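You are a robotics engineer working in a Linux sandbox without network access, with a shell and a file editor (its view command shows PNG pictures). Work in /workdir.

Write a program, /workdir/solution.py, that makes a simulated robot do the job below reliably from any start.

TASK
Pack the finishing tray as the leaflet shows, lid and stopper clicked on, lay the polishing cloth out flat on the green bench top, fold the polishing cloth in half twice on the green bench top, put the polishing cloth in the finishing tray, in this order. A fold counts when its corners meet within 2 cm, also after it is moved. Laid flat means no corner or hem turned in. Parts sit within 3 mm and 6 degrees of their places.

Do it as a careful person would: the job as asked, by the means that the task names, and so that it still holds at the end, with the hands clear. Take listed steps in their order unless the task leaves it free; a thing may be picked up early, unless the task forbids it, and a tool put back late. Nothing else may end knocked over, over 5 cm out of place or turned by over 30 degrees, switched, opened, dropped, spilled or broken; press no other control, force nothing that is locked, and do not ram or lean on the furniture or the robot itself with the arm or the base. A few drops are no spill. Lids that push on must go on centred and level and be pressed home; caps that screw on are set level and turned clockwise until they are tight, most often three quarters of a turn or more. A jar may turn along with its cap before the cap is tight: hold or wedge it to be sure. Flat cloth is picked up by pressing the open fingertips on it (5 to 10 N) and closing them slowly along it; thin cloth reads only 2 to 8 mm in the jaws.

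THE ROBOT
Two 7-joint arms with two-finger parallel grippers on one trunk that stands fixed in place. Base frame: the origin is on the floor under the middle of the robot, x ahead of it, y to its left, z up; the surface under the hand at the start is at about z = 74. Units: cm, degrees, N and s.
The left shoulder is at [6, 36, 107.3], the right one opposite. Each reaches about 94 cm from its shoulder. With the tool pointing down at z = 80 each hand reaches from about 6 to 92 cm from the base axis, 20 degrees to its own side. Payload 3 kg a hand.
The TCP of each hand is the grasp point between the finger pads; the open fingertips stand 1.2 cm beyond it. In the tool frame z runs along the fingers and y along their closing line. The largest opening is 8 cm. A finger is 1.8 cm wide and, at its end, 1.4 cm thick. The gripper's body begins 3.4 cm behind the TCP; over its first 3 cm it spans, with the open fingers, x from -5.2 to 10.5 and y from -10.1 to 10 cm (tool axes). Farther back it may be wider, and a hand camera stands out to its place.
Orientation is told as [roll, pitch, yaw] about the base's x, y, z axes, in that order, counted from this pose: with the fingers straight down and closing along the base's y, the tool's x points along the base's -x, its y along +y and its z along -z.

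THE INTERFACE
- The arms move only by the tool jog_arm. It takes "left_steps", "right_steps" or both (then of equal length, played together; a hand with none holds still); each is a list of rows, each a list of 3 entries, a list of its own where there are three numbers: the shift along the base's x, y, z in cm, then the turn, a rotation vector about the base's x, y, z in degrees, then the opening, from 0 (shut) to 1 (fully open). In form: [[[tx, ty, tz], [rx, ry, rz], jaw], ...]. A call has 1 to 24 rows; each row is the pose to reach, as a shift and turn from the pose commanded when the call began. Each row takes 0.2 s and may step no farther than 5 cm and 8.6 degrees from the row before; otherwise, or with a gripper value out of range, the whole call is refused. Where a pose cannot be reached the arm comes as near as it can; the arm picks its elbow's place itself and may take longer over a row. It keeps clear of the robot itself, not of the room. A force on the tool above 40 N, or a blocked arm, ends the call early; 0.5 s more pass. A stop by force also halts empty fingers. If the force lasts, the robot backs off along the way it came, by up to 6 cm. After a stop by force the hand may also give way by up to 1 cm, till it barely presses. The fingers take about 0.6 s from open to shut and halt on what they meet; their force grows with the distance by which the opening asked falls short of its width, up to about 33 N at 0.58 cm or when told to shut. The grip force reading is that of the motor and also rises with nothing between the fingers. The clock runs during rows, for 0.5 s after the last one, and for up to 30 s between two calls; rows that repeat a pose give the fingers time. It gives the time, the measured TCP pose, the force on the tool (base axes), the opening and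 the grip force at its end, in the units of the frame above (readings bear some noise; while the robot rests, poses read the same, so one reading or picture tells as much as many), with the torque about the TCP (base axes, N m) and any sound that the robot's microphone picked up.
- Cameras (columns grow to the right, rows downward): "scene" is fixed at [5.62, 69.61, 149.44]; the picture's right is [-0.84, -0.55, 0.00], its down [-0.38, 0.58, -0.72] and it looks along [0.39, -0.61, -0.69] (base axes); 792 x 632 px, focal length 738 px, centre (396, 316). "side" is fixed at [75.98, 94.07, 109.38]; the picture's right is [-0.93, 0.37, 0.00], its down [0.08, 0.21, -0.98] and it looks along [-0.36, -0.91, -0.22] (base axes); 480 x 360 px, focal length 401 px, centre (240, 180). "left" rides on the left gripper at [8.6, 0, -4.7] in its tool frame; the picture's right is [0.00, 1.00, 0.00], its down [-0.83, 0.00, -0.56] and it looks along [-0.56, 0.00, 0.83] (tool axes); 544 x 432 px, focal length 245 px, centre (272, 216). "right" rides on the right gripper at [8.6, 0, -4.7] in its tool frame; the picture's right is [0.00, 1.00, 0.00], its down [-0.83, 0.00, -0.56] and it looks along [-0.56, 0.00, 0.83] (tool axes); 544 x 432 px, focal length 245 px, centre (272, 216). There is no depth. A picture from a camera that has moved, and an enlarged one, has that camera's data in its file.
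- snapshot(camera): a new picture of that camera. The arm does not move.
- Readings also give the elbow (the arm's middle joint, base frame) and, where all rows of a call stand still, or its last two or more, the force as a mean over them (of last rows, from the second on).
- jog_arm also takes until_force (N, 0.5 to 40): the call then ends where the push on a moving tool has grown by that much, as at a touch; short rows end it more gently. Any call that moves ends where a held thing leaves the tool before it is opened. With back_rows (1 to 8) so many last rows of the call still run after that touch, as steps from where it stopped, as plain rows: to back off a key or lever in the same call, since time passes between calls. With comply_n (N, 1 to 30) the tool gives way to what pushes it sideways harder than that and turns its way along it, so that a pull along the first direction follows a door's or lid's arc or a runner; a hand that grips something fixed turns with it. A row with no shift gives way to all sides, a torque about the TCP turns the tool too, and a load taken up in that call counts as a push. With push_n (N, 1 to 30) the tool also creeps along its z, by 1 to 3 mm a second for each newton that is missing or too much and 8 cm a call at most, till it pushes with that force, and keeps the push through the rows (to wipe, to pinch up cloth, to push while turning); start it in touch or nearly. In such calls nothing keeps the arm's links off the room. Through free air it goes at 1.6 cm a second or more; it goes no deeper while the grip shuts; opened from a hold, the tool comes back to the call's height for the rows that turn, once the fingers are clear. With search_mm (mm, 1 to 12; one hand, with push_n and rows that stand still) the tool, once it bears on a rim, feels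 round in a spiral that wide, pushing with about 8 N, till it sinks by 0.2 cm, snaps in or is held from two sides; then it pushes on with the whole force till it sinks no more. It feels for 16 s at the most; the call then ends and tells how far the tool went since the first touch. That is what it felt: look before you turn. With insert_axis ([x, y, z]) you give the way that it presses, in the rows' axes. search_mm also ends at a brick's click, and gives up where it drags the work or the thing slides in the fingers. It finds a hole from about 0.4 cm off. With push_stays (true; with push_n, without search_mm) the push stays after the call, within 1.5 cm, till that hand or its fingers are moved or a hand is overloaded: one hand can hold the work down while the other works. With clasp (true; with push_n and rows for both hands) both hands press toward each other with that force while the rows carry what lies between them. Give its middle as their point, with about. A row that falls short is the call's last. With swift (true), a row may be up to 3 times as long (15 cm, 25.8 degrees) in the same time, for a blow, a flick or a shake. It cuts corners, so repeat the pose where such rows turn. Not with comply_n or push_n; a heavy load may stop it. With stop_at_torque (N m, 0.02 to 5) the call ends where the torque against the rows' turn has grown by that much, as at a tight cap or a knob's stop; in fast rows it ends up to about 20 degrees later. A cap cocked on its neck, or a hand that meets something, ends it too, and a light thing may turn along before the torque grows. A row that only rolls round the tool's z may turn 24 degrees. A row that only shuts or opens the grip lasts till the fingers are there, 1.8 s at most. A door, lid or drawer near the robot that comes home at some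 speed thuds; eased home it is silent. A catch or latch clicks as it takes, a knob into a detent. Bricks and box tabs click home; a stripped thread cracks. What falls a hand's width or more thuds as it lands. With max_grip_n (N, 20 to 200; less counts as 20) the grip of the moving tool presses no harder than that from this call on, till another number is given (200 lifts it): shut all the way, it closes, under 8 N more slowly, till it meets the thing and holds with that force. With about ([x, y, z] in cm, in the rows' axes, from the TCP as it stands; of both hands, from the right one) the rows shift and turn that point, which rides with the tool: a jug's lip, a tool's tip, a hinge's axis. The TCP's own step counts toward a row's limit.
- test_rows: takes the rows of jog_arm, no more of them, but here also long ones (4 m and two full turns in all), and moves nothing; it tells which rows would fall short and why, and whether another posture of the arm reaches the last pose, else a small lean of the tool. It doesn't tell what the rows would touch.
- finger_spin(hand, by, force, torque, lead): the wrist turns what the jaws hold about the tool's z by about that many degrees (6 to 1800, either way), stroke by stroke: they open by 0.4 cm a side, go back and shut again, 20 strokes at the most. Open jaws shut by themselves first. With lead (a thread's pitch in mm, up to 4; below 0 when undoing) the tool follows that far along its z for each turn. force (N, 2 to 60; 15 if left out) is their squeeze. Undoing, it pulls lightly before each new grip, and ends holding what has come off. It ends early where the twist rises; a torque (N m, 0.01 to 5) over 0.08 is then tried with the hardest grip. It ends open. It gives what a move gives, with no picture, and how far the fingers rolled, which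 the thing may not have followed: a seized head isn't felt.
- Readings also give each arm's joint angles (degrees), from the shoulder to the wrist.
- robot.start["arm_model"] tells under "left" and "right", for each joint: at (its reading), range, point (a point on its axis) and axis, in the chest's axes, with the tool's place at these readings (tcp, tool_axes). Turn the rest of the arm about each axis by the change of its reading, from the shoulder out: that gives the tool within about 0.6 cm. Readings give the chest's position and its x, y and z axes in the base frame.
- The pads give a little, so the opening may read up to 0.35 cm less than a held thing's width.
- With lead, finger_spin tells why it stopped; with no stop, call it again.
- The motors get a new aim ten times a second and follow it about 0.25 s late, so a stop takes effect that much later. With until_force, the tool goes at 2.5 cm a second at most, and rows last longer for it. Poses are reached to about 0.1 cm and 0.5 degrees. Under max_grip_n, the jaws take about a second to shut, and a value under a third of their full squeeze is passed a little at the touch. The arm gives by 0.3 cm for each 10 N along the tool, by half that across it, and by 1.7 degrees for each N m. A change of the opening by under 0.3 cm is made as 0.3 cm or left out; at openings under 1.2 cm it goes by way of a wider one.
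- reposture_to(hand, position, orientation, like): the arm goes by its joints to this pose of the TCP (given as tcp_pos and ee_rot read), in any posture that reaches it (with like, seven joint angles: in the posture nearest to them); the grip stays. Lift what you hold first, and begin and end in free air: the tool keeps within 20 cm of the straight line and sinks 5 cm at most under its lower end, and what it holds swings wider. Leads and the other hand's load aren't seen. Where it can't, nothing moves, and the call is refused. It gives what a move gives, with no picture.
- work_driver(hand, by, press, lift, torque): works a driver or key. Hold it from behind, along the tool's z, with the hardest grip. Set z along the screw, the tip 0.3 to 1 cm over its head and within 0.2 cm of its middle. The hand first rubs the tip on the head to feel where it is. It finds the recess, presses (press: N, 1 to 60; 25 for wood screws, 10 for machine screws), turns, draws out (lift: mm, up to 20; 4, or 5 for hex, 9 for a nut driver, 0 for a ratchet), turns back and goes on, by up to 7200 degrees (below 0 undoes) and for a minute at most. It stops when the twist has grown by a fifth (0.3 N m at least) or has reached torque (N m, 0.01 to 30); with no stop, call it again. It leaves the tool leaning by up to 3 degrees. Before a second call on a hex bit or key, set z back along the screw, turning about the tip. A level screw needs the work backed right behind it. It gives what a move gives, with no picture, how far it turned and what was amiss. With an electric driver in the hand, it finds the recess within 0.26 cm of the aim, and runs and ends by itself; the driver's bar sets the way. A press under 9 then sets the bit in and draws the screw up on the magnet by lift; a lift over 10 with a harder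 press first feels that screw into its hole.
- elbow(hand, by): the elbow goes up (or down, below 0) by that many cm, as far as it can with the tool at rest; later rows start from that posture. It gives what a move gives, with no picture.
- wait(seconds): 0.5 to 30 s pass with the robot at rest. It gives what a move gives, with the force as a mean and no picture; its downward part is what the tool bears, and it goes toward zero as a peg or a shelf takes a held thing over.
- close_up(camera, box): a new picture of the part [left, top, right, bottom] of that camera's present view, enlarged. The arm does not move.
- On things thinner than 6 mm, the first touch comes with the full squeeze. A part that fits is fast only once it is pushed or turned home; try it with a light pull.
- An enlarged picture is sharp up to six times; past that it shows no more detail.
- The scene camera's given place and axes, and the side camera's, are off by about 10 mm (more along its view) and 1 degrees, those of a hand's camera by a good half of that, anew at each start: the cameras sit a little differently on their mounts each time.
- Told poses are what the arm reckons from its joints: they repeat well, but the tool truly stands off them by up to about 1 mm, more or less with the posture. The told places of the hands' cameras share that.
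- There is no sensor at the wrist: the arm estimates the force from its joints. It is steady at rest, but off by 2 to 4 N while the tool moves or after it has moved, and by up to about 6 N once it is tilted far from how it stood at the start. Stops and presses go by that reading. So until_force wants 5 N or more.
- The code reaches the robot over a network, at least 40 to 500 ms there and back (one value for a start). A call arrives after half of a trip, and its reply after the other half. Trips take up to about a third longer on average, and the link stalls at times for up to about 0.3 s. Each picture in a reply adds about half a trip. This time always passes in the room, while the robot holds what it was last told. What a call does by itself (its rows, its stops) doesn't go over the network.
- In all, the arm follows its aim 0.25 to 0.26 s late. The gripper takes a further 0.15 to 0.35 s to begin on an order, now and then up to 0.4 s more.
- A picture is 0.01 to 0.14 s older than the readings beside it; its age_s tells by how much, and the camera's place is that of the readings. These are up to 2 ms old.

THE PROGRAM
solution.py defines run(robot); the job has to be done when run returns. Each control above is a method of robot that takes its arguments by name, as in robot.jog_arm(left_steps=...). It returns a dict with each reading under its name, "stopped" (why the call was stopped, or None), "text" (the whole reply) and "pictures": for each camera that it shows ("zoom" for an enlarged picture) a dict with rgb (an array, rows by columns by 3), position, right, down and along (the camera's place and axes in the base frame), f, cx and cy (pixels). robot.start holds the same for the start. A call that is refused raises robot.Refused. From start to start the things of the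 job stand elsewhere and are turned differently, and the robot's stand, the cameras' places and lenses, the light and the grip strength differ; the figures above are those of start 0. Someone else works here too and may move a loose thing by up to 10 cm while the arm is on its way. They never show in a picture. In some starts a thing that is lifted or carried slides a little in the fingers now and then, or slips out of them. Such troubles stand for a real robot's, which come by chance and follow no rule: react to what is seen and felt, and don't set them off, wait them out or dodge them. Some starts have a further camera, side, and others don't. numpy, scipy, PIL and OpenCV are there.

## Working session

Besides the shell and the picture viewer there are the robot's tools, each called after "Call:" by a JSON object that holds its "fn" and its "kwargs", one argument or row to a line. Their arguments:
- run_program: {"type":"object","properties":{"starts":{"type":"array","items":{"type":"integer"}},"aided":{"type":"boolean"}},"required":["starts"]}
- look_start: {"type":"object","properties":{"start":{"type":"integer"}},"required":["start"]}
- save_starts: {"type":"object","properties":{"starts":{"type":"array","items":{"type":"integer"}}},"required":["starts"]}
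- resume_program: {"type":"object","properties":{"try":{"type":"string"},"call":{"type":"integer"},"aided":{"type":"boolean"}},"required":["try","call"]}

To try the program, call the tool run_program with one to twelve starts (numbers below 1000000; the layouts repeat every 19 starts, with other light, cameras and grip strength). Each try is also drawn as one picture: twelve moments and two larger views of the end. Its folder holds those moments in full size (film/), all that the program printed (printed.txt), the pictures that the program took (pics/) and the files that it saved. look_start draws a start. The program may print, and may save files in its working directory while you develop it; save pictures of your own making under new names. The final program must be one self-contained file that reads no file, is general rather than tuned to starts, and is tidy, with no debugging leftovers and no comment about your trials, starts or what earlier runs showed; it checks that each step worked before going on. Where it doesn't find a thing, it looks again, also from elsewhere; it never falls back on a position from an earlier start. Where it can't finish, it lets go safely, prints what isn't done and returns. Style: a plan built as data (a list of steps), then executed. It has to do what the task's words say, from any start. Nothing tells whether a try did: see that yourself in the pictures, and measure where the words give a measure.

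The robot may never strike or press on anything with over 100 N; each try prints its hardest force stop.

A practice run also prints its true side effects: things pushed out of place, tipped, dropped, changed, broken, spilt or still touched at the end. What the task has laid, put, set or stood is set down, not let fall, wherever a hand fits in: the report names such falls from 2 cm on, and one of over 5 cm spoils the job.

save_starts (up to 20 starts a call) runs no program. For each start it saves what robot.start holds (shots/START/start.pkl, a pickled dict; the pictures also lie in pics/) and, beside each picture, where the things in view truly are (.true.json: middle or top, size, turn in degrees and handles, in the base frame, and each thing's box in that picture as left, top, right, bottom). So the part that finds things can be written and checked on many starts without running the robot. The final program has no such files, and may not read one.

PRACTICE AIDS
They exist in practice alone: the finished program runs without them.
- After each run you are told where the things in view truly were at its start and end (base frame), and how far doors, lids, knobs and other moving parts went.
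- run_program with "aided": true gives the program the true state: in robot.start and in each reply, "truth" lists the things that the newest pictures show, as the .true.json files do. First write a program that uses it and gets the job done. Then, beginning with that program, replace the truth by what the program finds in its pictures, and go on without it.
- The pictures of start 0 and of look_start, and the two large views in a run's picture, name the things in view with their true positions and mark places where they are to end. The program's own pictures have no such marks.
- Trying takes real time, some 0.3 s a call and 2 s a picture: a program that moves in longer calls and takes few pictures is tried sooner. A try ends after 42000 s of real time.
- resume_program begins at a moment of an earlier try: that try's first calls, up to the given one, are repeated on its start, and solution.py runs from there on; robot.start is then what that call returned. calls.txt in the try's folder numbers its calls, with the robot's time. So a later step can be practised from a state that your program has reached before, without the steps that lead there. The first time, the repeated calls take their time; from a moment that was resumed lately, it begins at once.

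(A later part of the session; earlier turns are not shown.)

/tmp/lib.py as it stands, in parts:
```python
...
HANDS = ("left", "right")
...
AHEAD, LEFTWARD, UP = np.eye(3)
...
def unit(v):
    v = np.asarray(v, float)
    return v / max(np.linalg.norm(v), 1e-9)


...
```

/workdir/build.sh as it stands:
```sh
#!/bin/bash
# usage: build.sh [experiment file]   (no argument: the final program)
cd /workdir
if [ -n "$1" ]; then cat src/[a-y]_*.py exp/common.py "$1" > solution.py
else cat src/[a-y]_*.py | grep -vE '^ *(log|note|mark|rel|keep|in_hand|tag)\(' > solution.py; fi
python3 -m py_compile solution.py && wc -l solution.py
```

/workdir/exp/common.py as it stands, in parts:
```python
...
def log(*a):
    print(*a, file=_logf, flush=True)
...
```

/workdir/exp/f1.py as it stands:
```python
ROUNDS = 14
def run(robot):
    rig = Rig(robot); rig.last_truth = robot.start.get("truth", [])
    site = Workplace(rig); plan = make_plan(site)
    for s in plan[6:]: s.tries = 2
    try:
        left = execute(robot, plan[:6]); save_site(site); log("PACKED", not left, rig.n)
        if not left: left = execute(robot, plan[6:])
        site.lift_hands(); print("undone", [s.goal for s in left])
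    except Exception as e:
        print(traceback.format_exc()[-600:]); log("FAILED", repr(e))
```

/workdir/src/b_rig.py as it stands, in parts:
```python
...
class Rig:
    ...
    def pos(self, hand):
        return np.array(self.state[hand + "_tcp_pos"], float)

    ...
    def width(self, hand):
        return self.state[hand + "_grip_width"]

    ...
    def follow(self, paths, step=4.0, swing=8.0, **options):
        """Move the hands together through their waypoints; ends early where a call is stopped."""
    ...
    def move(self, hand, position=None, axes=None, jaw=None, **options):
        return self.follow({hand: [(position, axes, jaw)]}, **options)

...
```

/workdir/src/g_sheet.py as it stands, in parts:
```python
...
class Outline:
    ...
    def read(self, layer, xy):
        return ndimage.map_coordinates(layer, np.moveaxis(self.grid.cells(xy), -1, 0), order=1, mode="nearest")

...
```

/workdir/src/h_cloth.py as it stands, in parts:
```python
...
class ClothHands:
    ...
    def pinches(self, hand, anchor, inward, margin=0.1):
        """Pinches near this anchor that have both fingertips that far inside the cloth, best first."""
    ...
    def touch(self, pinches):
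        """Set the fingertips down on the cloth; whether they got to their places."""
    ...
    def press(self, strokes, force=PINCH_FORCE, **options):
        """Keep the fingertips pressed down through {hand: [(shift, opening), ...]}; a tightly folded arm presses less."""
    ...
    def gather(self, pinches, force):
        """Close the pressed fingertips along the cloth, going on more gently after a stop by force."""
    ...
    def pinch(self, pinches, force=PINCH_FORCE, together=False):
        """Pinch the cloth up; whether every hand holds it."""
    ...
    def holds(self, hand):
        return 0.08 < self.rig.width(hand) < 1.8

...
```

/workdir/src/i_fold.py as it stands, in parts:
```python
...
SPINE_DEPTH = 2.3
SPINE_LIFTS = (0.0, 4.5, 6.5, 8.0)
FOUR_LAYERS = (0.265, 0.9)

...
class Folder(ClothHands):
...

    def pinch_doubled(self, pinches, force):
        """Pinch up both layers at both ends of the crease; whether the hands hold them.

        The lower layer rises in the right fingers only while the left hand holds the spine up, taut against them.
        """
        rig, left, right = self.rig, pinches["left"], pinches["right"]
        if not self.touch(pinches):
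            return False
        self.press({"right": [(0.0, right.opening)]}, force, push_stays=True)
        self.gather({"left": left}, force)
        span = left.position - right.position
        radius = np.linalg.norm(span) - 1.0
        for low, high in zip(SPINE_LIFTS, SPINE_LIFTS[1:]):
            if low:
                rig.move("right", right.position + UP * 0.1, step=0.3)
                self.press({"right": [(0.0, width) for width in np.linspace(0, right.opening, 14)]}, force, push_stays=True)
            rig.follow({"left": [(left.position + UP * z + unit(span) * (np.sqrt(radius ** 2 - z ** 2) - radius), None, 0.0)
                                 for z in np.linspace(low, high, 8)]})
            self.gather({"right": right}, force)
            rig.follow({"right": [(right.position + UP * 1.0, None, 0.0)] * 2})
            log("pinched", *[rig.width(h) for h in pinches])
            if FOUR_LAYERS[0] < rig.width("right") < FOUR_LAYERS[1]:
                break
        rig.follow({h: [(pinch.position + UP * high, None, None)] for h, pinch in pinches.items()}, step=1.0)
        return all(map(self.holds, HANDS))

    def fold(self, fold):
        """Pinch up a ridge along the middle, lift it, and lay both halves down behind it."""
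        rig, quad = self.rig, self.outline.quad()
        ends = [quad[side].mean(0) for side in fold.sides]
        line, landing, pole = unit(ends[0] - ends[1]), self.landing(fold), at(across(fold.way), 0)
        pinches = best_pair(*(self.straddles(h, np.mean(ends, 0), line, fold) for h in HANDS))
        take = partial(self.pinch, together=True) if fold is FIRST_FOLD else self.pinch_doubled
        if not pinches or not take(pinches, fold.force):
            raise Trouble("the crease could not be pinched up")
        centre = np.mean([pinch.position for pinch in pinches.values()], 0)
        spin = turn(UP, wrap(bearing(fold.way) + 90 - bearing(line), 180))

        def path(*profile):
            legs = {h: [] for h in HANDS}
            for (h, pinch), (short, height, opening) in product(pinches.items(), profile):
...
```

```bash
cd /workdir && cp -r src src_old11 && cat ed.py && cat > /tmp/e.py <<'EOF'
from ed import *
s=open('src/i_fold.py').read()
a=s.index('    def pinch_doubled(self, pinches, force):'); b=s.index('    def fold(self, fold):')
new='''    def pinch_doubled(self, pinches, force):
        """Pinch up both layers at both ends of the crease; whether the hands hold them.

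        The lower layer rises in the right fingers only while the left hand holds the spine up, taut against them.
        They then grip once more with the crease level, so that the hems hang straight.
        """
        rig, left, right = self.rig, pinches["left"], pinches["right"]
        span = left.position - right.position
        radius = np.linalg.norm(span) - 1.0

        def swing_spine(height):
            rig.follow({"left": [(left.position + UP * z + unit(span) * (np.sqrt(radius ** 2 - z ** 2) - radius), None, 0.0)
                                 for z in np.linspace(max(rig.pos("left")[2] - left.position[2], 0.0), height, 8)]})

        def hold_down(openings):
            self.press({"right": [(0.0, opening) for opening in openings]}, force, push_stays=True)

        if not self.touch(pinches):
            return False
        hold_down([right.opening])
        self.gather({"left": left}, force)
        for height in SPINE_LIFTS:
            swing_spine(height)
            self.gather({"right": right}, force)
            rig.follow({"right": [(right.position + UP * 1.0, None, 0.0)] * 2})
            log("pinched", *[rig.width(h) for h in pinches])
            caught = FOUR_LAYERS[0] < rig.width("right") < FOUR_LAYERS[1]
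            rig.move("right", right.position + UP * 0.1, step=0.3)
            if caught or not self.holds("left"):
                break
            hold_down(np.linspace(0, right.opening, 14))
        if not (caught and self.holds("left")):
            swing_spine(0.3)
            return False
        hold_down([0.0])
        swing_spine(0.3)
        hold_down(np.minimum(np.linspace(0, 1.4, 8), 1) * REGRIP_OPENING)
        self.gather({"right": right}, force)
        rig.follow({h: [(pinch.position + UP * 4, None, 0.0)] for h, pinch in pinches.items()}, step=1.0)
        log("regripped", *[rig.width(h) for h in pinches])
        return all(map(self.holds, HANDS))

'''
s=s[:a]+new+s[b:]
s=s.replace("SPINE_LIFTS = (0.0, 4.5, 6.5, 8.0)\n","SPINE_LIFTS = (4.5, 6.5, 8.0)\nREGRIP_OPENING = 1.6\n")
open('src/i_fold.py','w').write(s)
EOF
PYTHONPATH=. python3 /tmp/e.py && ./build.sh exp/f1.py && cat exp/common.py && cat src/g_sheet.py
```

```text
def sub(f,a,b,n=1):
    f=f if '/' in f else __import__('glob').glob('/workdir/src/%s*'%f)[0]
    s=open(f).read(); assert s.count(a)>=1,(f,a); assert n==0 or s.count(a)==1,('many',f,a); open(f,'w').write(s.replace(a,b))
def between(f,a,z,b):
    f=f if '/' in f else __import__('glob').glob('/workdir/src/%s*'%f)[0]
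    s=open(f).read(); i=s.index(a); j=s.index(z,i+1) if z else len(s); open(f,'w').write(s[:i]+b+s[j:])
2416 solution.py


import pickle, time, os, traceback
np.set_printoptions(precision=2, suppress=True, linewidth=200)
def truth(rig, name):
    for t in getattr(rig, "last_truth", [])[::-1]:
        if t["name"] == name and "centre" in t: return {k: v for k, v in t.items() if k not in ("name", "box", "size", "corners")}
_call = Rig.call
def _logged(self, name, **a):
    t0 = time.time()
    r = _call(self, name, **a)
    self.n = getattr(self, "n", 0) + 1
    if "truth" in r:
        old = getattr(self, "last_truth", list(self.robot.start.get("truth", [])))
        self.last_truth = list({(t["name"], "top" in t): t for t in old + r["truth"]}.values())
    if name not in ("snapshot", "close_up", "test_rows"):
        hs = [h for h in HANDS if h + "_steps" in a or a.get("hand") == h] or HANDS
        extra = {k[:25]: v for k, v in r.items() if not k.startswith(("left", "right", "chest", "stop")) and k not in ("text", "truth", "pictures", "time_s")}
        log("#%d %s t=%.0f (%.0fs)" % (self.n, name.replace("jog_arm", ""), r.get("time_s", 0), time.time() - t0),
              *["%s %s %s w%.2f F%s e%.0f" % (h[0], r[h + "_tcp_pos"], [round(v) for v in r[h + "_ee_rot"]], r[h + "_grip_width"], r[h + "_wrist_force"], lean(self, h)) for h in hs],
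              (r["stopped"] or "").replace("the force on the tool changed by as much as", "TOUCH")[:75], extra or "")
        if "until_force" in a and not r["stopped"] and "short" in r["text"]: log("TEXT", r["text"][:400].replace("\n", " "))
    return r
Rig.call = _logged
def lean(rig, h):
    wrist = rig.pos(h) - 20.7 * rig.axes(h)[:, 2] - SHOULDER[h]
    return SIDE[h] * (np.array(rig.state[h + "_elbow"]) - SHOULDER[h])[:2] @ across(unit(wrist[:2]))
def dump(name, obj):
    pickle.dump(obj, open(name + ".pkl", "wb"))
def raw(view):
    return dict(rgb=view.rgb, f=view.f, cx=view.centre[0] + .5, cy=view.centre[1] + .5, position=view.told_pos,
                right=view.told_axes[:, 0], down=view.told_axes[:, 1], along=view.told_axes[:, 2])
_logf = open("log.txt", "a")
def log(*a):
    print(*a, file=_logf, flush=True)
def save_site(site):
    rig = site.rig
    dump("site", dict(corr=rig.correction, gain=rig.gain, bench=site.bench, leaflet=site.leaflet, tray=(site.tray.foot, site.tray.yaw), n=rig.n, lens=rig.lens, side="side" in rig.robot.start["pictures"]))
def resume(robot, folder, packed=PARTS):
    S = pickle.load(open("/workdir/runs/%s/site.pkl" % folder, "rb"))
    r = robot.wait(seconds=0.5)
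    L = {h: (v["f"], v["centre"]) if isinstance(v, dict) else v for h, v in S["lens"].items()}
    r["pictures"] = {h: dict(f=L[h][0], cx=L[h][1][0], cy=L[h][1][1]) for h in HANDS}
    if S.get("side", True): r["pictures"]["side"] = None
    robot.start = r
    rig = Rig(robot); rig.last_truth = r.get("truth", []); rig.n = 1
    for h in HANDS:
        if rig.width(h) < 1.5: rig.jaw[h] = 0.0
    rig.correction, rig.gain = S["corr"], S["gain"]
    site = Workplace(rig); site.bench, site.leaflet, site.tray = S["bench"], S["leaflet"], Place(*S["tray"])
    pk = Packer(site); pk.packed = list(packed)
    for p in packed: site.places[p] = pk.home(p)
    dump("site", S)
    return rig, site, pk
def shot(rig, im):
    rig.shots = getattr(rig, "shots", 0) + 1
    cv2.imwrite("shot_%02d.png" % rig.shots, im[:, :, ::-1])
def picture(view, o, t, tag):
    g = Grid(o.centre - 26, o.centre + 26, 0.1); im = view.sample(view.rgb, g.points(74.1)).copy()
    P = lambda p: tuple(int(v) for v in g.cells(p)[::-1])
    for p, r in zip(o.edge, o.raised): cv2.circle(im, P(p), 1, (0, 255, 255) if r < LOW else (255, 0, 255), -1)
    for an in o.anchors(): cv2.circle(im, P(an.point - 0.8 * an.inward), int(3 + 4 * an.corner), (0, 255, 0) if an.hem > .5 else (255, 255, 255), -1)
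    if t:
        for k, p in enumerate(t["own_corners"]):
            cv2.circle(im, P(np.array(p)), 7, (255, 0, 0), 2 if p[2] < 74.4 else -1)
        tag += " %.2f" % t["lies_open"]
    cv2.putText(im, tag + " A%.2f" % o.openness, (5, 26), 0, 0.9, (255, 255, 255), 2)
    return im
def draw(rig, view, o, tag):
    shot(rig, picture(view, o, truth(rig, "polishing cloth"), tag)); rig.marked = rig.shots
def cloth_line(rig, tag):
    t = truth(rig, "polishing cloth")
    if t is None: return log("CLOTH #%d" % rig.n, tag)
    C = np.array(t["own_corners"]); D = sorted(np.linalg.norm(a - b) for i, a in enumerate(C) for b in C[:i])
    log("CLOTH #%d" % rig.n, tag, " ".join("%.1f,%.1f,%.1f" % (c[0], c[1], c[2] - 74) for c in C), "| pairs %.1f %.1f" % tuple(D[:2]) if D[-1] > 15 else "| spread %.1f" % D[-1], "top %.1f open %.2f" % (t["top_z"] - 74, t["lies_open"]))
_tag = [""]
def tag(t): _tag[0] = t; log("move", t)
def note(rig, views, o):
    tag = _tag[0]; _tag[0] = ""
    rig.looks = getattr(rig, "looks", 0) + 1
    q = o.quad(); cloth_line(rig, "look%d %s A%.2f slack %.1f ext %s" % (rig.looks, tag, o.openness, o.slack(), extent(o.edge).round(1)))
    dump("look_%02d" % rig.looks, dict(views=[(raw(v), rig.correction[h]) for v, h in zip(views, HANDS * 2)], truth=truth(rig, "polishing cloth"), tag=tag))
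    draw(rig, views[0], o, "%d %s" % (rig.looks, tag)); rig.last_o = o
def mark(rig, poses):
    poses = {h: (p.position, p.axes) for h, p in poses.items()}
    log("poses", [(h, np.round(p, 1), round(yaw_of(h, a)), np.round(a[:, 2], 2)) for h, (p, a) in poses.items()])
    if not hasattr(rig, "last_o"): return
    f = "shot_%02d.png" % rig.marked; im = cv2.imread(f); g = Grid(rig.last_o.centre - 26, rig.last_o.centre + 26, 0.1)
    for p, a in poses.values():
        ends = [tuple(int(v) for v in g.cells(p + s * 2.3 * a[:, 1])[::-1]) for s in (1, -1)]
        cv2.line(im, *ends, (255, 0, 0), 4)
    cv2.imwrite(f, im)
def variant():
    f = "/workdir/variant.txt"; k = int(open(f).read()); open(f, "w").write(str(k + 1)); return k
def keep(rig, view, point, tag=""):
    g = Grid(point[:2] - 20.8, point[:2] + 20.8, 0.08); im = view.sample(view.rgb, g.points(point[2]))[:521, :521].copy(); t = truth(rig, "polishing cloth")
    for k, p in enumerate(t["own_corners"] if t else []):
        q = g.cells(np.array(p)); cv2.circle(im, (int(q[1]), int(q[0])), 6, (255, 0, 0), 2)
    cloth_line(rig, tag); rig.trays = getattr(rig, "trays", 0) + 1
    dump("tray_%02d" % rig.trays, dict(view=(raw(view), rig.correction["right"]), truth=t))
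    cv2.putText(im, tag, (5, 28), 0, 0.9, (255, 255, 255), 2)
    shot(rig, im)
def rel(rig, tag, cam=None, picture=False):
    if not getattr(rig, "last_truth", None): return
    if tag in ("hang", "swept"):
        im = cv2.resize(rig.look("right").rgb[:, 56:488], (521, 521)); cv2.putText(im, tag, (5, 28), 0, 0.9, (255, 255, 255), 2); shot(rig, im)
    else: rig.look(cam or ("side" if "side" in rig.robot.start["pictures"] else "scene"))
    cloth_line(rig, tag)
def in_hand(pk, tag):
    rig = pk.rig; h = pk.grasp.hand
    if not getattr(rig, "last_truth", None): return
    t = truth(rig, pk.part.name)
    mid = pk.offset + pk.attitude[:, 2] * pk.part.height / 2
    log("inhand", tag, pk.part.name, ((np.array(t["centre"]) - rig.pos(h)) @ rig.axes(h) - mid).round(2), "tilt", t["tilt"], "w", rig.width(h))
def pack_all(site, pk, parts=PARTS):
    for part in parts:
        for _ in range(4):
            try:
                pk.pack(part); break
            except Trouble as e:
                print(e); log("TROUBLE", e)
                try: pk.put_aside()
                except Trouble as e2: log("TROUBLE2", e2)
        else: return False
    return True
def zoom(rig, point, tag, cam="scene", half=18):
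    v = rig.look(cam); c = v.project(point); r = half * v.f / np.linalg.norm(v.pos - point)
    box = [int(x) for x in (c[0] - r, c[1] - r * .8, c[0] + r, c[1] + r * .8)]
    im = rig.call("close_up", camera=cam, box=box)["pictures"]["zoom"]["rgb"]
    im = cv2.resize(im, (521, 521), interpolation=cv2.INTER_AREA); cv2.putText(im, tag, (5, 28), 0, 0.9, (255, 255, 255), 2); shot(rig, im)


# ---------------------------------------------------------------- the cloth's shape

CLOTH_SIDE = 33.3
SPACING = 0.25
LOW = 0.65
CORNERS = np.array([[-1.0, -1.0], [1.0, -1.0], [1.0, 1.0], [-1.0, 1.0]])


def smoothed(image, sigma):
    return cv2.GaussianBlur(image, (0, 0), sigma)


def cloth_pixels(view):
    """Masks of the cloth, with its deep folds and sheen, and of all that is cloth or bench."""
    masks, brush = colours(view), np.ones((7, 7), np.uint8)
    cloth = masks["yellow"] | (cv2.morphologyEx(masks["yellow"].astype(np.uint8), cv2.MORPH_CLOSE, brush) > 0) & ~masks["green"]
    either = cv2.morphologyEx((cloth | masks["green"]).astype(np.uint8), cv2.MORPH_CLOSE, brush)
    return cloth.astype(np.float32), (cv2.erode(either, brush) * clear_of_fingers(view)).astype(np.float32)


def relief(views, usable, grid):
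    """The height over the bench at which the views agree best on the mottle, for each cell."""
    greys = [np.log(view.rgb[..., :2].astype(np.float32).mean(-1) + 8) for view in views]
    heights, scores = np.arange(-0.5, 4.0, 0.1), []
    for height in heights:
        points, details = grid.points(BENCH_Z + height), []
        for view, grey, mask in zip(views, greys, usable):
            layers = view.sample(np.dstack([grey * mask, mask]), points)
            fine, coarse = smoothed(layers, 1.0), smoothed(layers, 4.0)
            detail = (fine[..., 0] / (fine[..., 1] + 1e-4) - coarse[..., 0] / (coarse[..., 1] + 1e-4)) * layers[..., 1]
            details.append(detail / np.sqrt(smoothed(detail ** 2, 5.0) + 1e-5))
        scores.append(smoothed(sum(details) ** 2 - sum(detail ** 2 for detail in details), 5.0))
    return heights[np.argmax(scores, 0)]


def extent(points):
    """The sides of the smallest rectangle round these points: the one nearer to the base's x, then the other."""
    _, sides, angle = cv2.minAreaRect(np.asarray(points, np.float32))
    return np.array(sides if abs(wrap(angle, 180)) < 45 else sides[::-1])


@dataclass(eq=False)
class Anchor:
    """A point of the edge to lift the cloth by, and how much it looks like a corner and like a hem (0 to 1)."""
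    point: np.ndarray
    inward: np.ndarray
    angle: float
    corner: float
    hem: float


class Outline:
    """The cloth's edge on the bench, anticlockwise from above, and its height, from several views."""

    def __init__(self, views, site):
        grid = Grid(site.bench[0] - 4, site.bench[1] + 4, 0.125)
        points = grid.points(BENCH_Z + 0.1)
        cloth, usable = zip(*map(cloth_pixels, views))
        seen = np.array([view.sample(clear_of_fingers(view).astype(np.float32), points) > 0.99 for view in views])
        hits = np.array([view.sample(mask, points) > 0.5 for view, mask in zip(views, cloth)]) & seen
        common = ndimage.binary_opening((hits == seen).all(0) & seen.any(0), np.ones((3, 3)))
        common &= np.all((points[..., :2] > site.bench[0] - 2) & (points[..., :2] < site.bench[1] + 2), -1)
        labels, _ = ndimage.label(common)
        sizes = np.bincount(labels[site.open_bench(points) & common], minlength=1)
        if sizes.max() * grid.cell ** 2 < 60:
            raise Trouble("the cloth is not in sight")
        mask = ndimage.binary_fill_holes(labels == sizes.argmax())
        self.area = mask.sum() * grid.cell ** 2
        self.openness = self.area / CLOTH_SIDE ** 2
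        self.centre = grid.world(np.argwhere(mask).mean(0))
        loop = max(cv2.findContours(mask.astype(np.uint8), cv2.RETR_EXTERNAL, cv2.CHAIN_APPROX_NONE)[0], key=len)
        loop = ndimage.gaussian_filter1d(grid.world(loop[:, 0, ::-1]), 1.5, 0, mode="wrap")
        loop = loop if cv2.contourArea(loop.astype(np.float32), True) > 0 else loop[::-1]
        loop = np.vstack([loop, loop[:1]])
        run = np.r_[0, np.cumsum(np.linalg.norm(np.diff(loop, axis=0), axis=1))]
        self.edge = np.column_stack([np.interp(np.arange(0, run[-1], SPACING), run, loop[:, k]) for k in (0, 1)])

        self.grid = Grid(self.edge.min(0) - 5, self.edge.max(0) + 5, 0.15)
        cells = self.grid.points(BENCH_Z)
        depth = (ndimage.distance_transform_edt(mask) - ndimage.distance_transform_edt(~mask)) * grid.cell
        self.depths = ndimage.map_coordinates(depth, np.moveaxis(grid.cells(cells), -1, 0), order=1, mode="nearest")
        self.heights = relief(views, usable, self.grid)
        self.heights -= np.median(self.heights[(self.depths < -2.5) & site.open_bench(cells, 2.0)])
        inward = across(self.ahead(0.5) - self.ahead(-0.5))
        self.raised = np.maximum(self.height(self.edge + 0.2 * inward), self.height(self.edge + 1.2 * inward) - 0.2)
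        self.raised[~site.open_bench(self.edge, -0.3)] = 2 * LOW
        self.overhang = site.bench[0][0] + 0.3 - self.quad()[:, 0]

    def read(self, layer, xy):
        return ndimage.map_coordinates(layer, np.moveaxis(self.grid.cells(xy), -1, 0), order=1, mode="nearest")

    def height(self, xy):
        return self.read(self.heights, xy)

    def depth(self, xy):
        """How far inside the edge these points lie."""
        return self.read(self.depths, xy)

    def ahead(self, cm):
        return np.roll(self.edge, -int(round(cm / SPACING)), 0)

    def angles(self, near=0.75, far=3.5):
        """The inner angle at each point of the edge, in degrees."""
        onward, back = self.ahead(far) - self.ahead(near), self.ahead(-far) - self.ahead(-near)
        return (bearing(back.T) - bearing(onward.T)) % 360

    def tips(self, widest):
        """Indices of the edge's convex points."""
        sharp = self.angles(0.0, 2.0)
        return np.flatnonzero((sharp == ndimage.minimum_filter1d(sharp, 21, mode="wrap")) & (sharp < widest))

    def corners(self):
        """Points that look like the cloth's own corners, as {index: likeness from 0 to 1}."""
        angles = self.angles()
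        raised = ndimage.uniform_filter1d(self.raised, 25, mode="wrap")
        return {i: np.exp(-0.5 * ((angles[i] - 88) / 17) ** 2) / (1 + (raised[i] / LOW) ** 4) for i in self.tips(125.0)}

    def hems(self):
        """The first and last index of each straight stretch of the edge that lies flat, longest first."""
        count = len(self.edge)
        loop, lifted = np.vstack([self.edge] * 2), np.tile(self.raised > LOW, 2)
        runs = []
        for first in np.flatnonzero(~lifted[:count]):
            points = loop[first:first + int(1.1 * CLOTH_SIDE / SPACING)] - loop[first]
            chords = points / (np.linalg.norm(points, axis=1, keepdims=True) + 1e-9)
            steps = np.arange(len(points))
            bow = np.abs(np.tril(across(chords) @ points.T)).max(1)
            share = np.cumsum(lifted[first + steps]) / (steps + 1)
            fits = (bow < 0.45 + 0.03 * steps * SPACING) & (share < 0.25) & ~lifted[first + steps]
            runs.append((first, first + steps[fits].max()))
        hems, taken = [], np.zeros(count, bool)
        for first, last in sorted(runs, key=lambda run: -np.linalg.norm(loop[run[1]] - loop[run[0]])):
            covered = np.arange(first, last) % count
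            if len(covered) * SPACING > 6 and taken[covered].mean() < 0.3:
                taken[covered] = True
                hems.append((first, last % count))
        return hems

    def anchors(self):
        """The corners, the ends of the hems and the other tips of the edge."""
        corners, angles, found = self.corners(), self.angles(), []
        flat = ndimage.uniform_filter1d((self.raised < LOW).astype(float), 17, mode="wrap")
        inward = across(self.ahead(3.0) - self.ahead(-3.0))
        likely = sorted((i for i in corners if corners[i] > 0.3), key=corners.get, reverse=True)
        for i in [*likely, *np.ravel(self.hems()), *self.tips(150.0)]:
            if all(np.linalg.norm(self.edge[i] - other.point) > 2.5 for other in found):
                found.append(Anchor(self.edge[i], unit(inward[i]), angles[i], corners.get(i, 0.0), min(2 * flat[i], 1.0)))
        return found

    def promise(self, first, second):
        """The share of the cloth that should lie open after it has been lifted by these two anchors."""
        span, both = np.linalg.norm(second.point - first.point), first.corner * second.corner
        gaps = np.linalg.norm(np.linspace(first.point, second.point, 20)[:, None] - self.edge, axis=-1)
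        along_hem = np.mean((gaps.min(1) < 1.8) & (self.raised[gaps.argmin(1)] < LOW))
        along_edge = np.mean(gaps.min(1) < 1.8)
        by_chord = 0.22 + 0.006 * min(span, 36.0) + 0.05 * (first.hem + second.hem)
        if span > CLOTH_SIDE + 2:
            return by_chord - 0.02 * max(span - 38.0, 0.0)
        by_hem = 0.33 + 0.016 * span
        by_corners = 0.6 + 0.2 * along_edge * (span > CLOTH_SIDE - 5)
        gain = max(min(1.25 * along_hem, 1.0) ** 2 * (by_hem - by_chord), both * (by_corners - by_chord))
        return by_chord + gain + 0.04 * (first.corner + second.corner)

    def quad(self):
        """The four points of the edge that enclose the most: near right, far right, far left, near left."""
        picks = [int(np.argmax(self.edge @ heading(a))) for a in (225, 315, 45, 135)]
        for k in list(range(4)) * 3:
            before, after = self.edge[picks[k - 1]], self.edge[picks[(k + 1) % 4]]
            picks[k] = int(np.argmax(self.edge @ across(before - after)))
        first = int(np.argmax((self.edge[picks] - self.centre) @ heading(225)))
        return self.edge[np.roll(picks, -first)]

    def rim(self, start, way):
        """Where the edge crosses the ray from this point inside."""
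        offsets = self.edge - start
        return self.edge[np.argmin(np.abs(offsets @ across(way)) + 100 * (offsets @ way < 0))]

    def slack(self):
        """How far the worst of the four corners is from that of the taut square."""
        quad = self.quad()
        quad -= quad.mean(0)
        ideal = CORNERS * CLOTH_SIDE / 2
        spin = np.degrees(np.arctan2(np.sum(across(ideal) * quad), np.sum(ideal * quad)))
        return np.linalg.norm(quad - ideal @ turn(UP, spin)[:2, :2].T, axis=1).max()

    def lying_out(self):
        """For each point of the quad, whether it is one of the cloth's corners and rests on the bench."""
        angles, quad = self.angles(0.5, 2.5), self.quad()
        sharp = self.edge[[i for i in self.tips(125.0) if 55 < angles[i] < 108]]
        low = (self.height(quad + 0.02 * (self.centre - quad)) < LOW + 0.1) & (self.overhang < 0)
        return low & [np.linalg.norm(sharp - corner, axis=1).min(initial=9) < 1.0 for corner in quad]

    def frame(self):
        """The corners of the smallest rectangle round the cloth, in the order of the quad."""
        box = cv2.boxPoints(cv2.minAreaRect(self.edge.astype(np.float32))).astype(float)
        return box[np.linalg.norm(self.quad()[:, None] - box, axis=-1).argmin(1)]

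    def is_open(self):
        """Whether only waves and small ears keep the cloth from lying flat; a short side without waves is doubled."""
        quad, out = self.quad(), self.lying_out()
        for k in np.flatnonzero(out & np.roll(out, 1)):
            side = np.linspace(quad[k - 1], quad[k], 60) * 0.9 + self.centre * 0.1
            if np.linalg.norm(quad[k] - quad[k - 1]) < CLOTH_SIDE - 2 and self.height(side).max() < LOW + 0.2:
                return False
        out |= self.overhang > 0
        return self.openness > 0.82 and out.sum() > 1 and (out | (np.linalg.norm(self.frame() - quad, axis=1) < 4.5)).all()

    def is_flat(self):
        return self.openness > 0.965 and self.slack() < 0.9 and self.overhang.max() < 1.0
```

Call:
{"fn": "run_program", "kwargs": {
  "starts": [9,10,11,12,13,14,15,16,17,18],
  "aided": true
}}

```text
start 9: the program ran to its end; ended at 302 s after 162 calls; force stops 0; side effects: oil stopper is still touched; picture: runs/179_start9/film.png
truly, at the start (base frame, cm): wax tin middle [28.3, 30.2, 76.0], turned 157.0 degrees; teak oil bottle middle [38.7, 27.4, 78.1], turned 94.0 degrees; cork rubbing block middle [45.3, 40.1, 75.8], turned 45.0 degrees; wax tin lid middle [39.0, 7.1, 74.6], turned 135.0 degrees; bottle stopper middle [43.7, 30.6, 75.2], turned 179.0 degrees; polishing cloth middle [64.7, 28.2, 75.8], its own corners [[58.7, 34.5, 74.1], [53.0, 25.5, 74.3], [73.7, 25.6, 74.1], [68.7, 37.8, 74.1]], 30% lying open; green bench top top [53.5, -5.0, 74.0], turned -90.0 degrees; finishing tray top [38.5, -38.0, 74.6], turned -90.0 degrees; leaflet middle [70.1, -8.0, 87.3], turned -85.0 degrees; finishing tray middle [42.0, -38.0, 75.4], turned -90.0 degrees
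truly, at the end (base frame, cm): wax tin middle [53.2, -30.9, 77.2], turned 161.0 degrees; teak oil bottle middle [53.2, -38.5, 79.3], turned 42.0 degrees; cork rubbing block middle [45.3, 40.1, 75.8], turned 45.0 degrees; wax tin lid middle [53.2, -30.9, 79.0], turned 93.0 degrees; bottle stopper middle [38.6, 14.9, 75.2], turned 33.0 degrees; polishing cloth middle [64.7, 28.2, 75.8], its own corners [[58.7, 34.5, 74.1], [53.0, 25.5, 74.3], [73.7, 25.6, 74.1], [68.7, 37.8, 74.1]], 30% lying open; green bench top top [53.5, -5.0, 74.0], turned -90.0 degrees; finishing tray top [38.5, -38.1, 74.6], turned -91.0 degrees; leaflet middle [70.1, -8.0, 87.3], turned -85.0 degrees
Could not pack the bottle stopper: the bottle stopper left the fingers
).min()
               for low, high in map(np.array, boxes))
  File "solution.py", line 734, in <genexpr>
    return min(np.linalg.norm(np.maximum(0, np.maximum(low - local, local - high)), axis=1).min()
               ~~~~~~~~~~~~~~~~~~~~~~~~~~~~~~~~~~~~~~~~~~~~~~~~~~~~~~~~~~~~~~~~~~~~~~~~~~~~~~~~^^
    return umr_minimum(a, axis, None, out, keepdims, initial, where)
ValueError: zero-size array to reduction operation minimum which has no identity

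start 10: the program ran to its end; ended at 741 s after 361 calls; force stops 0; side effects: none; picture: runs/179_start10/film.png
truly, at the start (base frame, cm): wax tin middle [36.2, 40.7, 76.0], turned 96.0 degrees; teak oil bottle middle [27.4, 34.9, 78.1], turned 171.0 degrees; cork rubbing block middle [33.9, 2.5, 75.8], turned 162.0 degrees; wax tin lid middle [37.2, 13.6, 74.6], turned -70.0 degrees; bottle stopper middle [27.2, 15.5, 75.2], turned 50.0 degrees; polishing cloth middle [64.7, 24.9, 76.0], its own corners [[59.7, 30.5, 74.1], [53.0, 23.3, 74.5], [71.5, 25.0, 74.1], [72.9, 33.8, 74.1]], 25% lying open; green bench top top [53.5, -5.0, 74.0], turned -90.0 degrees; finishing tray top [38.5, -38.0, 74.6], turned -90.0 degrees; leaflet middle [72.4, -13.3, 87.3], turned -92.0 degrees; finishing tray middle [42.0, -38.0, 75.4], turned -90.0 degrees
truly, at the end (base frame, cm): wax tin middle [53.2, -30.4, 77.2], turned 51.0 degrees; teak oil bottle middle [53.1, -38.3, 79.3], turned 138.0 degrees; cork rubbing block middle [53.1, -45.8, 77.0], turned -90.0 degrees; wax tin lid middle [53.2, -30.4, 79.0], turned -97.0 degrees; bottle stopper middle [53.1, -38.3, 83.4], turned 2.0 degrees; polishing cloth middle [38.8, -36.7, 74.9], its own corners [[30.9, -28.9, 75.2], [31.0, -28.9, 75.4], [30.8, -29.3, 74.7], [31.0, -29.1, 74.7]], 26% lying open; green bench top top [53.5, -5.0, 74.0], turned -90.0 degrees; finishing tray top [38.5, -38.0, 74.6], turned -90.0 degrees; finishing tray middle [42.0, -38.0, 75.4], turned -90.0 degrees; leaflet middle [72.4, -13.3, 87.3], turned -92.0 degrees; double groove rail middle [51.0, -70.5, 75.1], turned 0.0 degrees; double groove rail middle [44.0, -70.5, 75.1], turned 0.0 degrees; single groove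 rail middle [37.0, -70.5, 75.1], turned 0.0 degrees
undone []

start 11: the program ran to its end; ended at 380 s after 211 calls; force stops 0; side effects: none; picture: runs/179_start11/film.png
truly, at the start (base frame, cm): wax tin middle [35.5, 15.5, 76.0], turned 169.0 degrees; teak oil bottle middle [33.9, 34.9, 78.1], turned 60.0 degrees; cork rubbing block middle [34.9, 26.1, 75.8], turned -53.0 degrees; wax tin lid middle [35.6, -1.7, 74.6], turned 20.0 degrees; bottle stopper middle [24.4, 19.5, 75.2], turned -44.0 degrees; polishing cloth middle [60.5, 25.8, 76.0], its own corners [[54.6, 33.9, 74.1], [47.8, 25.2, 75.2], [70.7, 24.0, 74.1], [64.3, 33.4, 74.1]], 25% lying open; green bench top top [48.5, -5.0, 74.0], turned -90.0 degrees; finishing tray top [33.5, -38.0, 74.6], turned -90.0 degrees; leaflet middle [64.7, -12.7, 87.3], turned -93.0 degrees; finishing tray middle [37.0, -38.0, 75.4], turned -90.0 degrees
truly, at the end (base frame, cm): wax tin middle [48.2, -31.2, 77.2], turned 150.0 degrees; teak oil bottle middle [48.0, -39.0, 79.3], turned -90.0 degrees; cork rubbing block middle [34.9, 26.1, 75.8], turned -53.0 degrees; wax tin lid middle [48.2, -31.2, 79.0], turned -18.0 degrees; bottle stopper middle [41.6, -25.6, 75.0], turned -23.0 degrees; polishing cloth middle [60.5, 25.8, 76.0], its own corners [[54.6, 33.9, 74.1], [47.8, 25.2, 75.2], [70.7, 24.0, 74.1], [64.3, 33.4, 74.1]], 25% lying open; green bench top top [48.5, -5.0, 74.0], turned -90.0 degrees; finishing tray top [33.3, -38.3, 74.6], turned -92.0 degrees; finishing tray middle [36.8, -38.4, 75.4], turned -92.0 degrees; leaflet middle [64.7, -12.7, 87.3], turned -93.0 degrees; double groove rail middle [46.0, -70.5, 75.1], turned 0.0 degrees; double groove rail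 middle [39.0, -70.5, 75.1], turned 0.0 degrees
Could not pack the wax tin: the wax tin left the fingers
Could not pack the bottle stopper: the bottle stopper slid in the fingers
Could not let go: the bottle stopper left the fingers
Could not pack the bottle stopper: no hand fits round the bottle stopper
Could not pack the bottle stopper: no hand fits round the bottle stopper
Could not pack the bottle stopper: no hand fits round the bottle stopper
Could not pack the bottle stopper: no hand fits round the bottle stopper
Could not pack the bottle stopper: no hand fits round the bottle stopper
Could not pack the bottle stopper: no hand fits round the bottle stopper
Could not pack the bottle stopper: no hand fits round the bottle stopper
Could not pack the bottle stopper: no hand fits round the bottle stopper
Could not pack the bottle stopper: no hand fits round the bottle stopper
undone ['pack the bottle stopper', 'pack the cork rubbing block']

start 12: the program ran to its end; ended at 302 s after 162 calls; force stops 0; side effects: wax block is still touched; picture: runs/179_start12/film.png
truly, at the start (base frame, cm): wax tin middle [32.9, -5.3, 76.0], turned 95.0 degrees; teak oil bottle middle [32.7, 13.3, 78.1], turned -168.0 degrees; cork rubbing block middle [24.9, 10.2, 75.8], turned -106.0 degrees; wax tin lid middle [21.8, -0.5, 74.6], turned -54.0 degrees; bottle stopper middle [25.7, 18.1, 75.2], turned 164.0 degrees; polishing cloth middle [59.1, 15.1, 75.9], its own corners [[54.6, 22.0, 74.1], [48.0, 15.9, 74.6], [68.3, 9.9, 74.1], [66.8, 23.0, 74.1]], 24% lying open; green bench top top [48.5, -15.0, 74.0], turned -90.0 degrees; finishing tray top [33.5, -48.0, 74.6], turned -90.0 degrees; leaflet middle [67.1, -21.7, 87.3], turned -91.0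 degrees; finishing tray middle [37.0, -48.0, 75.4], turned -90.0 degrees
truly, at the end (base frame, cm): wax tin middle [48.2, -40.4, 77.2], turned 56.0 degrees; teak oil bottle middle [48.2, -48.4, 79.3], turned 151.0 degrees; cork rubbing block middle [24.9, 10.2, 75.8], turned -106.0 degrees; wax tin lid middle [48.2, -40.4, 79.0], turned -100.0 degrees; bottle stopper middle [48.2, -48.4, 83.4], turned 114.0 degrees; polishing cloth middle [59.1, 15.1, 75.9], its own corners [[54.6, 22.0, 74.1], [48.0, 15.9, 74.6], [68.3, 9.9, 74.1], [66.8, 23.0, 74.1]], 24% lying open; green bench top top [48.5, -15.0, 74.0], turned -90.0 degrees; finishing tray top [33.5, -48.0, 74.6], turned -90.0 degrees; water bottle middle [36.0, 82.5, 105.4], turned 0.0 degrees; box of wood screws middle [19.0, 82.5, 97.4], turned 0.0 degrees
).min()
               for low, high in map(np.array, boxes))
  File "solution.py", line 734, in <genexpr>
    return min(np.linalg.norm(np.maximum(0, np.maximum(low - local, local - high)), axis=1).min()
               ~~~~~~~~~~~~~~~~~~~~~~~~~~~~~~~~~~~~~~~~~~~~~~~~~~~~~~~~~~~~~~~~~~~~~~~~~~~~~~~~^^
    return umr_minimum(a, axis, None, out, keepdims, initial, where)
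ValueError: zero-size array to reduction operation minimum which has no identity

start 13: the program ran to its end; ended at 1507 s after 633 calls; force stops 0; side effects: none; picture: runs/179_start13/film.png
truly, at the start (base frame, cm): wax tin middle [53.4, 26.7, 76.0], turned -42.0 degrees; teak oil bottle middle [34.5, 27.0, 78.1], turned 100.0 degrees; cork rubbing block middle [52.6, 1.8, 75.8], turned -19.0 degrees; wax tin lid middle [48.2, -11.5, 74.6], turned -151.0 degrees; bottle stopper middle [43.3, -2.0, 75.2], turned -146.0 degrees; polishing cloth middle [74.9, 14.7, 76.0], its own corners [[69.1, 24.8, 74.3], [64.1, 15.5, 74.1], [82.9, 13.3, 74.1], [81.3, 21.9, 74.1]], 25% lying open; green bench top top [63.5, -15.0, 74.0], turned -90.0 degrees; finishing tray top [48.5, -48.0, 74.6], turned -90.0 degrees; leaflet middle [81.3, -20.0, 87.3], turned -93.0 degrees; finishing tray middle [52.0, -48.0, 75.4], turned -90.0 degrees
truly, at the end (base frame, cm): wax tin middle [63.2, -40.5, 77.2], turned -86.0 degrees; teak oil bottle middle [63.2, -48.4, 79.3], turned 9.0 degrees; cork rubbing block middle [63.1, -55.8, 77.0], turned 90.0 degrees; wax tin lid middle [63.2, -40.5, 79.0], turned -173.0 degrees; bottle stopper middle [63.2, -48.4, 83.4], turned -178.0 degrees; polishing cloth middle [51.6, -7.8, 74.3], its own corners [[43.2, -22.2, 74.2], [43.6, 7.2, 74.4], [43.8, 7.3, 74.3], [43.0, -22.7, 74.1]], 48% lying open; green bench top top [63.5, -15.0, 74.0], turned -90.0 degrees; finishing tray top [48.5, -48.0, 74.6], turned -90.0 degrees; leaflet middle [81.3, -20.0, 87.3], turned -93.0 degrees
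Could not pack the teak oil bottle: the teak oil bottle left the fingers
Could not fold the cloth in half again: the crease could not be pinched up
Could not fold the cloth in half again: the crease could not be pinched up
undone ['fold the cloth in half again', 'put the cloth in the tray']

start 14: the program ran to its end; ended at 305 s after 158 calls; force stops 0; side effects: wax block is still touched; picture: runs/179_start14/film.png
truly, at the start (base frame, cm): wax tin middle [45.1, 26.6, 76.0], turned 66.0 degrees; teak oil bottle middle [44.7, 0.8, 78.1], turned -115.0 degrees; cork rubbing block middle [47.2, 14.4, 75.8], turned -6.0 degrees; wax tin lid middle [64.7, 3.3, 74.6], turned -106.0 degrees; bottle stopper middle [54.8, 17.4, 75.2], turned 38.0 degrees; polishing cloth middle [71.0, 27.2, 76.1], its own corners [[65.1, 31.7, 74.1], [60.6, 22.1, 74.1], [81.2, 25.7, 74.3], [74.6, 36.9, 74.1]], 23% lying open; green bench top top [68.5, -10.0, 74.0], turned -90.0 degrees; finishing tray top [53.5, -43.0, 74.6], turned -90.0 degrees; finishing tray middle [57.0, -43.0, 75.4], turned -90.0 degrees; leaflet middle [87.3, -27.1, 87.3], turned -92.0 degrees
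truly, at the end (base frame, cm): wax tin middle [68.2, -35.4, 77.2], turned 28.0 degrees; teak oil bottle middle [68.2, -43.3, 79.3], turned -149.0 degrees; cork rubbing block middle [47.2, 14.4, 75.8], turned -6.0 degrees; wax tin lid middle [68.2, -35.4, 79.0], turned -130.0 degrees; bottle stopper middle [68.2, -43.3, 83.4], turned 0.0 degrees; polishing cloth middle [71.0, 27.2, 76.1], its own corners [[65.1, 31.7, 74.1], [60.6, 22.1, 74.1], [81.2, 25.7, 74.3], [74.6, 36.9, 74.1]], 23% lying open; green bench top top [68.5, -10.0, 74.0], turned -90.0 degrees; finishing tray top [53.5, -43.0, 74.6], turned -90.0 degrees; box of wood screws middle [39.0, 87.5, 97.4], turned 0.0 degrees; wood stain tin middle [23.0, 87.5, 100.7], turned 0.0 degrees; water bottle middle [56.0, 87.5, 105.4], turned 0.0 degrees
).min()
               for low, high in map(np.array, boxes))
  File "solution.py", line 734, in <genexpr>
    return min(np.linalg.norm(np.maximum(0, np.maximum(low - local, local - high)), axis=1).min()
               ~~~~~~~~~~~~~~~~~~~~~~~~~~~~~~~~~~~~~~~~~~~~~~~~~~~~~~~~~~~~~~~~~~~~~~~~~~~~~~~~^^
    return umr_minimum(a, axis, None, out, keepdims, initial, where)
ValueError: zero-size array to reduction operation minimum which has no identity

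start 15: the program ran to its end; ended at 263 s after 144 calls; force stops 0; side effects: oil stopper is still touched; picture: runs/179_start15/film.png
truly, at the start (base frame, cm): wax tin middle [41.6, 39.0, 76.0], turned -139.0 degrees; teak oil bottle middle [50.1, -4.0, 78.1], turned -3.0 degrees; cork rubbing block middle [50.7, 36.7, 75.8], turned 67.0 degrees; wax tin lid middle [47.1, 26.5, 74.6], turned -29.0 degrees; bottle stopper middle [36.8, 14.9, 75.2], turned 166.0 degrees; polishing cloth middle [74.2, 30.5, 76.1], its own corners [[69.4, 34.1, 74.1], [64.6, 24.9, 74.9], [81.4, 27.8, 74.8], [79.1, 40.5, 74.1]], 20% lying open; green bench top top [63.5, -5.0, 74.0], turned -90.0 degrees; finishing tray top [48.5, -38.0, 74.6], turned -90.0 degrees
truly, at the end (base frame, cm): wax tin middle [63.2, -30.3, 77.2], turned 172.0 degrees; teak oil bottle middle [63.2, -38.2, 79.3], turned -29.0 degrees; cork rubbing block middle [50.7, 36.7, 75.8], turned 67.0 degrees; wax tin lid middle [63.2, -30.3, 79.0], turned -136.0 degrees; bottle stopper middle [36.8, 15.0, 75.2], turned 166.0 degrees; polishing cloth middle [74.2, 30.5, 76.1], its own corners [[69.4, 34.1, 74.1], [64.6, 24.9, 74.9], [81.4, 27.8, 74.8], [79.1, 40.5, 74.1]], 20% lying open; green bench top top [63.5, -5.0, 74.0], turned -90.0 degrees; finishing tray top [48.5, -38.0, 74.6], turned -90.0 degrees
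).min()
               for low, high in map(np.array, boxes))
  File "solution.py", line 734, in <genexpr>
    return min(np.linalg.norm(np.maximum(0, np.maximum(low - local, local - high)), axis=1).min()
               ~~~~~~~~~~~~~~~~~~~~~~~~~~~~~~~~~~~~~~~~~~~~~~~~~~~~~~~~~~~~~~~~~~~~~~~~~~~~~~~~^^
    return umr_minimum(a, axis, None, out, keepdims, initial, where)
ValueError: zero-size array to reduction operation minimum which has no identity

start 16: the program ran to its end; ended at 716 s after 341 calls; force stops 0; side effects: none; picture: runs/179_start16/film.png
truly, at the start (base frame, cm): wax tin middle [41.6, 20.6, 76.0], turned 119.0 degrees; teak oil bottle middle [51.8, 2.2, 78.1], turned -103.0 degrees; cork rubbing block middle [45.7, -1.2, 75.8], turned -177.0 degrees; wax tin lid middle [29.9, 21.5, 74.6], turned -63.0 degrees; bottle stopper middle [39.3, 5.8, 75.2], turned -41.0 degrees; polishing cloth middle [68.3, 22.1, 76.0], its own corners [[62.3, 25.0, 74.1], [61.0, 17.2, 76.3], [74.5, 25.9, 74.1], [72.0, 32.5, 74.1]], 24% lying open; green bench top top [58.5, -10.0, 74.0], turned -90.0 degrees; finishing tray top [43.5, -43.0, 74.6], turned -90.0 degrees; leaflet middle [75.5, -19.2, 87.3], turned -94.0 degrees; finishing tray middle [47.0, -43.0, 75.4], turned -90.0 degrees
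truly, at the end (base frame, cm): wax tin middle [58.3, -35.5, 77.2], turned 81.0 degrees; teak oil bottle middle [58.2, -43.4, 79.3], turned -133.0 degrees; cork rubbing block middle [58.2, -50.7, 77.0], turned -90.0 degrees; wax tin lid middle [58.3, -35.5, 79.0], turned -109.0 degrees; bottle stopper middle [58.2, -43.4, 83.4], turned -52.0 degrees; polishing cloth middle [43.7, -42.2, 74.9], its own corners [[35.8, -34.1, 74.8], [36.3, -34.0, 74.8], [36.0, -33.8, 74.9], [36.3, -34.2, 74.7]], 26% lying open; green bench top top [58.5, -10.0, 74.0], turned -90.0 degrees; finishing tray top [43.5, -43.0, 74.6], turned -90.0 degrees; finishing tray middle [47.0, -43.0, 75.4], turned -90.0 degrees; box of wood screws middle [29.0, 87.5, 97.4], turned 0.0 degrees; leaflet middle [75.5, -19.2, 87.3], turned -94.0 degrees; wood stain tin middle [13.0, 87.5, 100.7], turned 0.0 degrees; double groove rail middle [56.0, -75.5, 75.1], turned 0.0 degrees; double groove rail middle [49.0, -75.5, 75.1], turned 0.0 degrees; single groove rail middle [42.0, -75.5, 75.1], turned 0.0 degrees
undone []

start 17: the program ran to its end; ended at 591 s after 304 calls; force stops 0; side effects: none; picture: runs/179_start17/film.png
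truly, at the start (base frame, cm): wax tin middle [44.6, 35.7, 76.0], turned 35.0 degrees; teak oil bottle middle [60.7, 37.8, 78.1], turned 99.0 degrees; cork rubbing block middle [47.9, 26.5, 75.8], turned 11.0 degrees; wax tin lid middle [53.1, 13.9, 74.6], turned 95.0 degrees; bottle stopper middle [37.4, 9.3, 75.2], turned 148.0 degrees; polishing cloth middle [74.0, 25.0, 75.9], its own corners [[66.6, 28.8, 74.1], [64.4, 19.2, 75.0], [84.4, 27.8, 74.1], [78.8, 35.4, 74.1]], 25% lying open; green bench top top [63.5, -5.0, 74.0], turned -90.0 degrees; finishing tray top [48.5, -38.0, 74.6], turned -90.0 degrees
truly, at the end (base frame, cm): wax tin middle [63.2, -30.4, 77.2], turned -79.0 degrees; teak oil bottle middle [63.2, -38.2, 79.3], turned 57.0 degrees; cork rubbing block middle [55.4, -40.0, 76.4], turned -78.0 degrees; wax tin lid middle [63.2, -30.4, 79.0], turned 29.0 degrees; bottle stopper middle [63.2, -38.2, 83.4], turned 113.0 degrees; polishing cloth middle [74.0, 25.0, 75.9], its own corners [[66.6, 28.8, 74.1], [64.4, 19.2, 75.0], [84.4, 27.8, 74.1], [78.8, 35.4, 74.1]], 25% lying open; green bench top top [63.5, -5.0, 74.0], turned -90.0 degrees; finishing tray top [48.5, -38.0, 74.6], turned -90.0 degrees; finishing tray middle [52.0, -38.0, 75.4], turned -90.0 degrees; double groove rail middle [61.0, -70.5, 75.1], turned 0.0 degrees; double groove rail middle [54.0, -70.5, 75.1], turned 0.0 degrees; water bottle middle [51.0, 92.5, 105.4], turned 0.0 degrees; box of wood screws middle [34.0, 92.5, 97.4], turned 0.0 degrees; single groove rail middle [47.0, -70.5, 75.1], turned 0.0 degrees; leaflet middle [82.4, -78.0, 87.3], turned -90.0 degrees; wood stain tin middle [18.0, 92.5, 100.7], turned 0.0 degrees
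Could not pack the wax tin: the wax tin slid in the fingers
Could not pack the cork rubbing block: the cork rubbing block left the fingers
Could not pack the cork rubbing block: no hand fits round the cork rubbing block
Could not pack the cork rubbing block: no hand fits round the cork rubbing block
Could not pack the cork rubbing block: no hand fits round the cork rubbing block
Could not pack the cork rubbing block: no hand fits round the cork rubbing block
Could not pack the cork rubbing block: no hand fits round the cork rubbing block
Could not pack the cork rubbing block: no hand fits round the cork rubbing block
Could not pack the cork rubbing block: no hand fits round the cork rubbing block
Could not pack the cork rubbing block: no hand fits round the cork rubbing block
Could not pack the cork rubbing block: no hand fits round the cork rubbing block
undone ['pack the cork rubbing block']

start 18: the program ran to its end; ended at 1706 s after 719 calls; force stops 0; side effects: none; picture: runs/179_start18/film.png
truly, at the start (base frame, cm): wax tin middle [35.2, 33.2, 76.0], turned -132.0 degrees; teak oil bottle middle [52.9, 20.9, 78.1], turned -36.0 degrees; cork rubbing block middle [50.2, 5.0, 75.8], turned -119.0 degrees; wax tin lid middle [40.8, 14.3, 74.6], turned 51.0 degrees; bottle stopper middle [51.5, 11.6, 75.2], turned -159.0 degrees; polishing cloth middle [73.1, 21.1, 75.9], its own corners [[66.5, 30.3, 74.1], [64.2, 19.9, 76.0], [82.4, 20.9, 74.1], [76.5, 29.2, 74.1]], 24% lying open; green bench top top [63.5, -10.0, 74.0], turned -90.0 degrees; finishing tray top [48.5, -43.0, 74.6], turned -90.0 degrees; leaflet middle [80.8, -18.9, 87.3], turned -86.0 degrees; finishing tray middle [52.0, -43.0, 75.4], turned -90.0 degrees
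truly, at the end (base frame, cm): wax tin middle [63.2, -35.3, 77.2], turned -150.0 degrees; teak oil bottle middle [63.3, -43.3, 79.3], turned -67.0 degrees; cork rubbing block middle [63.2, -50.6, 77.0], turned -90.0 degrees; wax tin lid middle [63.2, -35.3, 79.0], turned 45.0 degrees; bottle stopper middle [63.3, -43.3, 83.4], turned 135.0 degrees; polishing cloth middle [48.9, -42.6, 74.9], its own corners [[40.7, -34.7, 74.8], [41.5, -35.1, 75.6], [40.7, -35.0, 74.7], [41.0, -34.8, 74.7]], 26% lying open; green bench top top [63.5, -10.0, 74.0], turned -90.0 degrees; finishing tray top [48.5, -43.0, 74.6], turned -90.0 degrees; finishing tray middle [52.0, -43.0, 75.4], turned -90.0 degrees; water bottle middle [51.0, 87.5, 105.4], turned 0.0 degrees; box of wood screws middle [34.0, 87.5, 97.4], turned 0.0 degrees; leaflet middle [80.8, -18.9, 87.3], turned -86.0 degrees; double groove rail middle [61.0, -75.5, 75.1], turned 0.0 degrees; double groove rail middle [54.0, -75.5, 75.1], turned 0.0 degrees; single groove rail middle [47.0, -75.5, 75.1], turned 0.0 degrees
undone []
```

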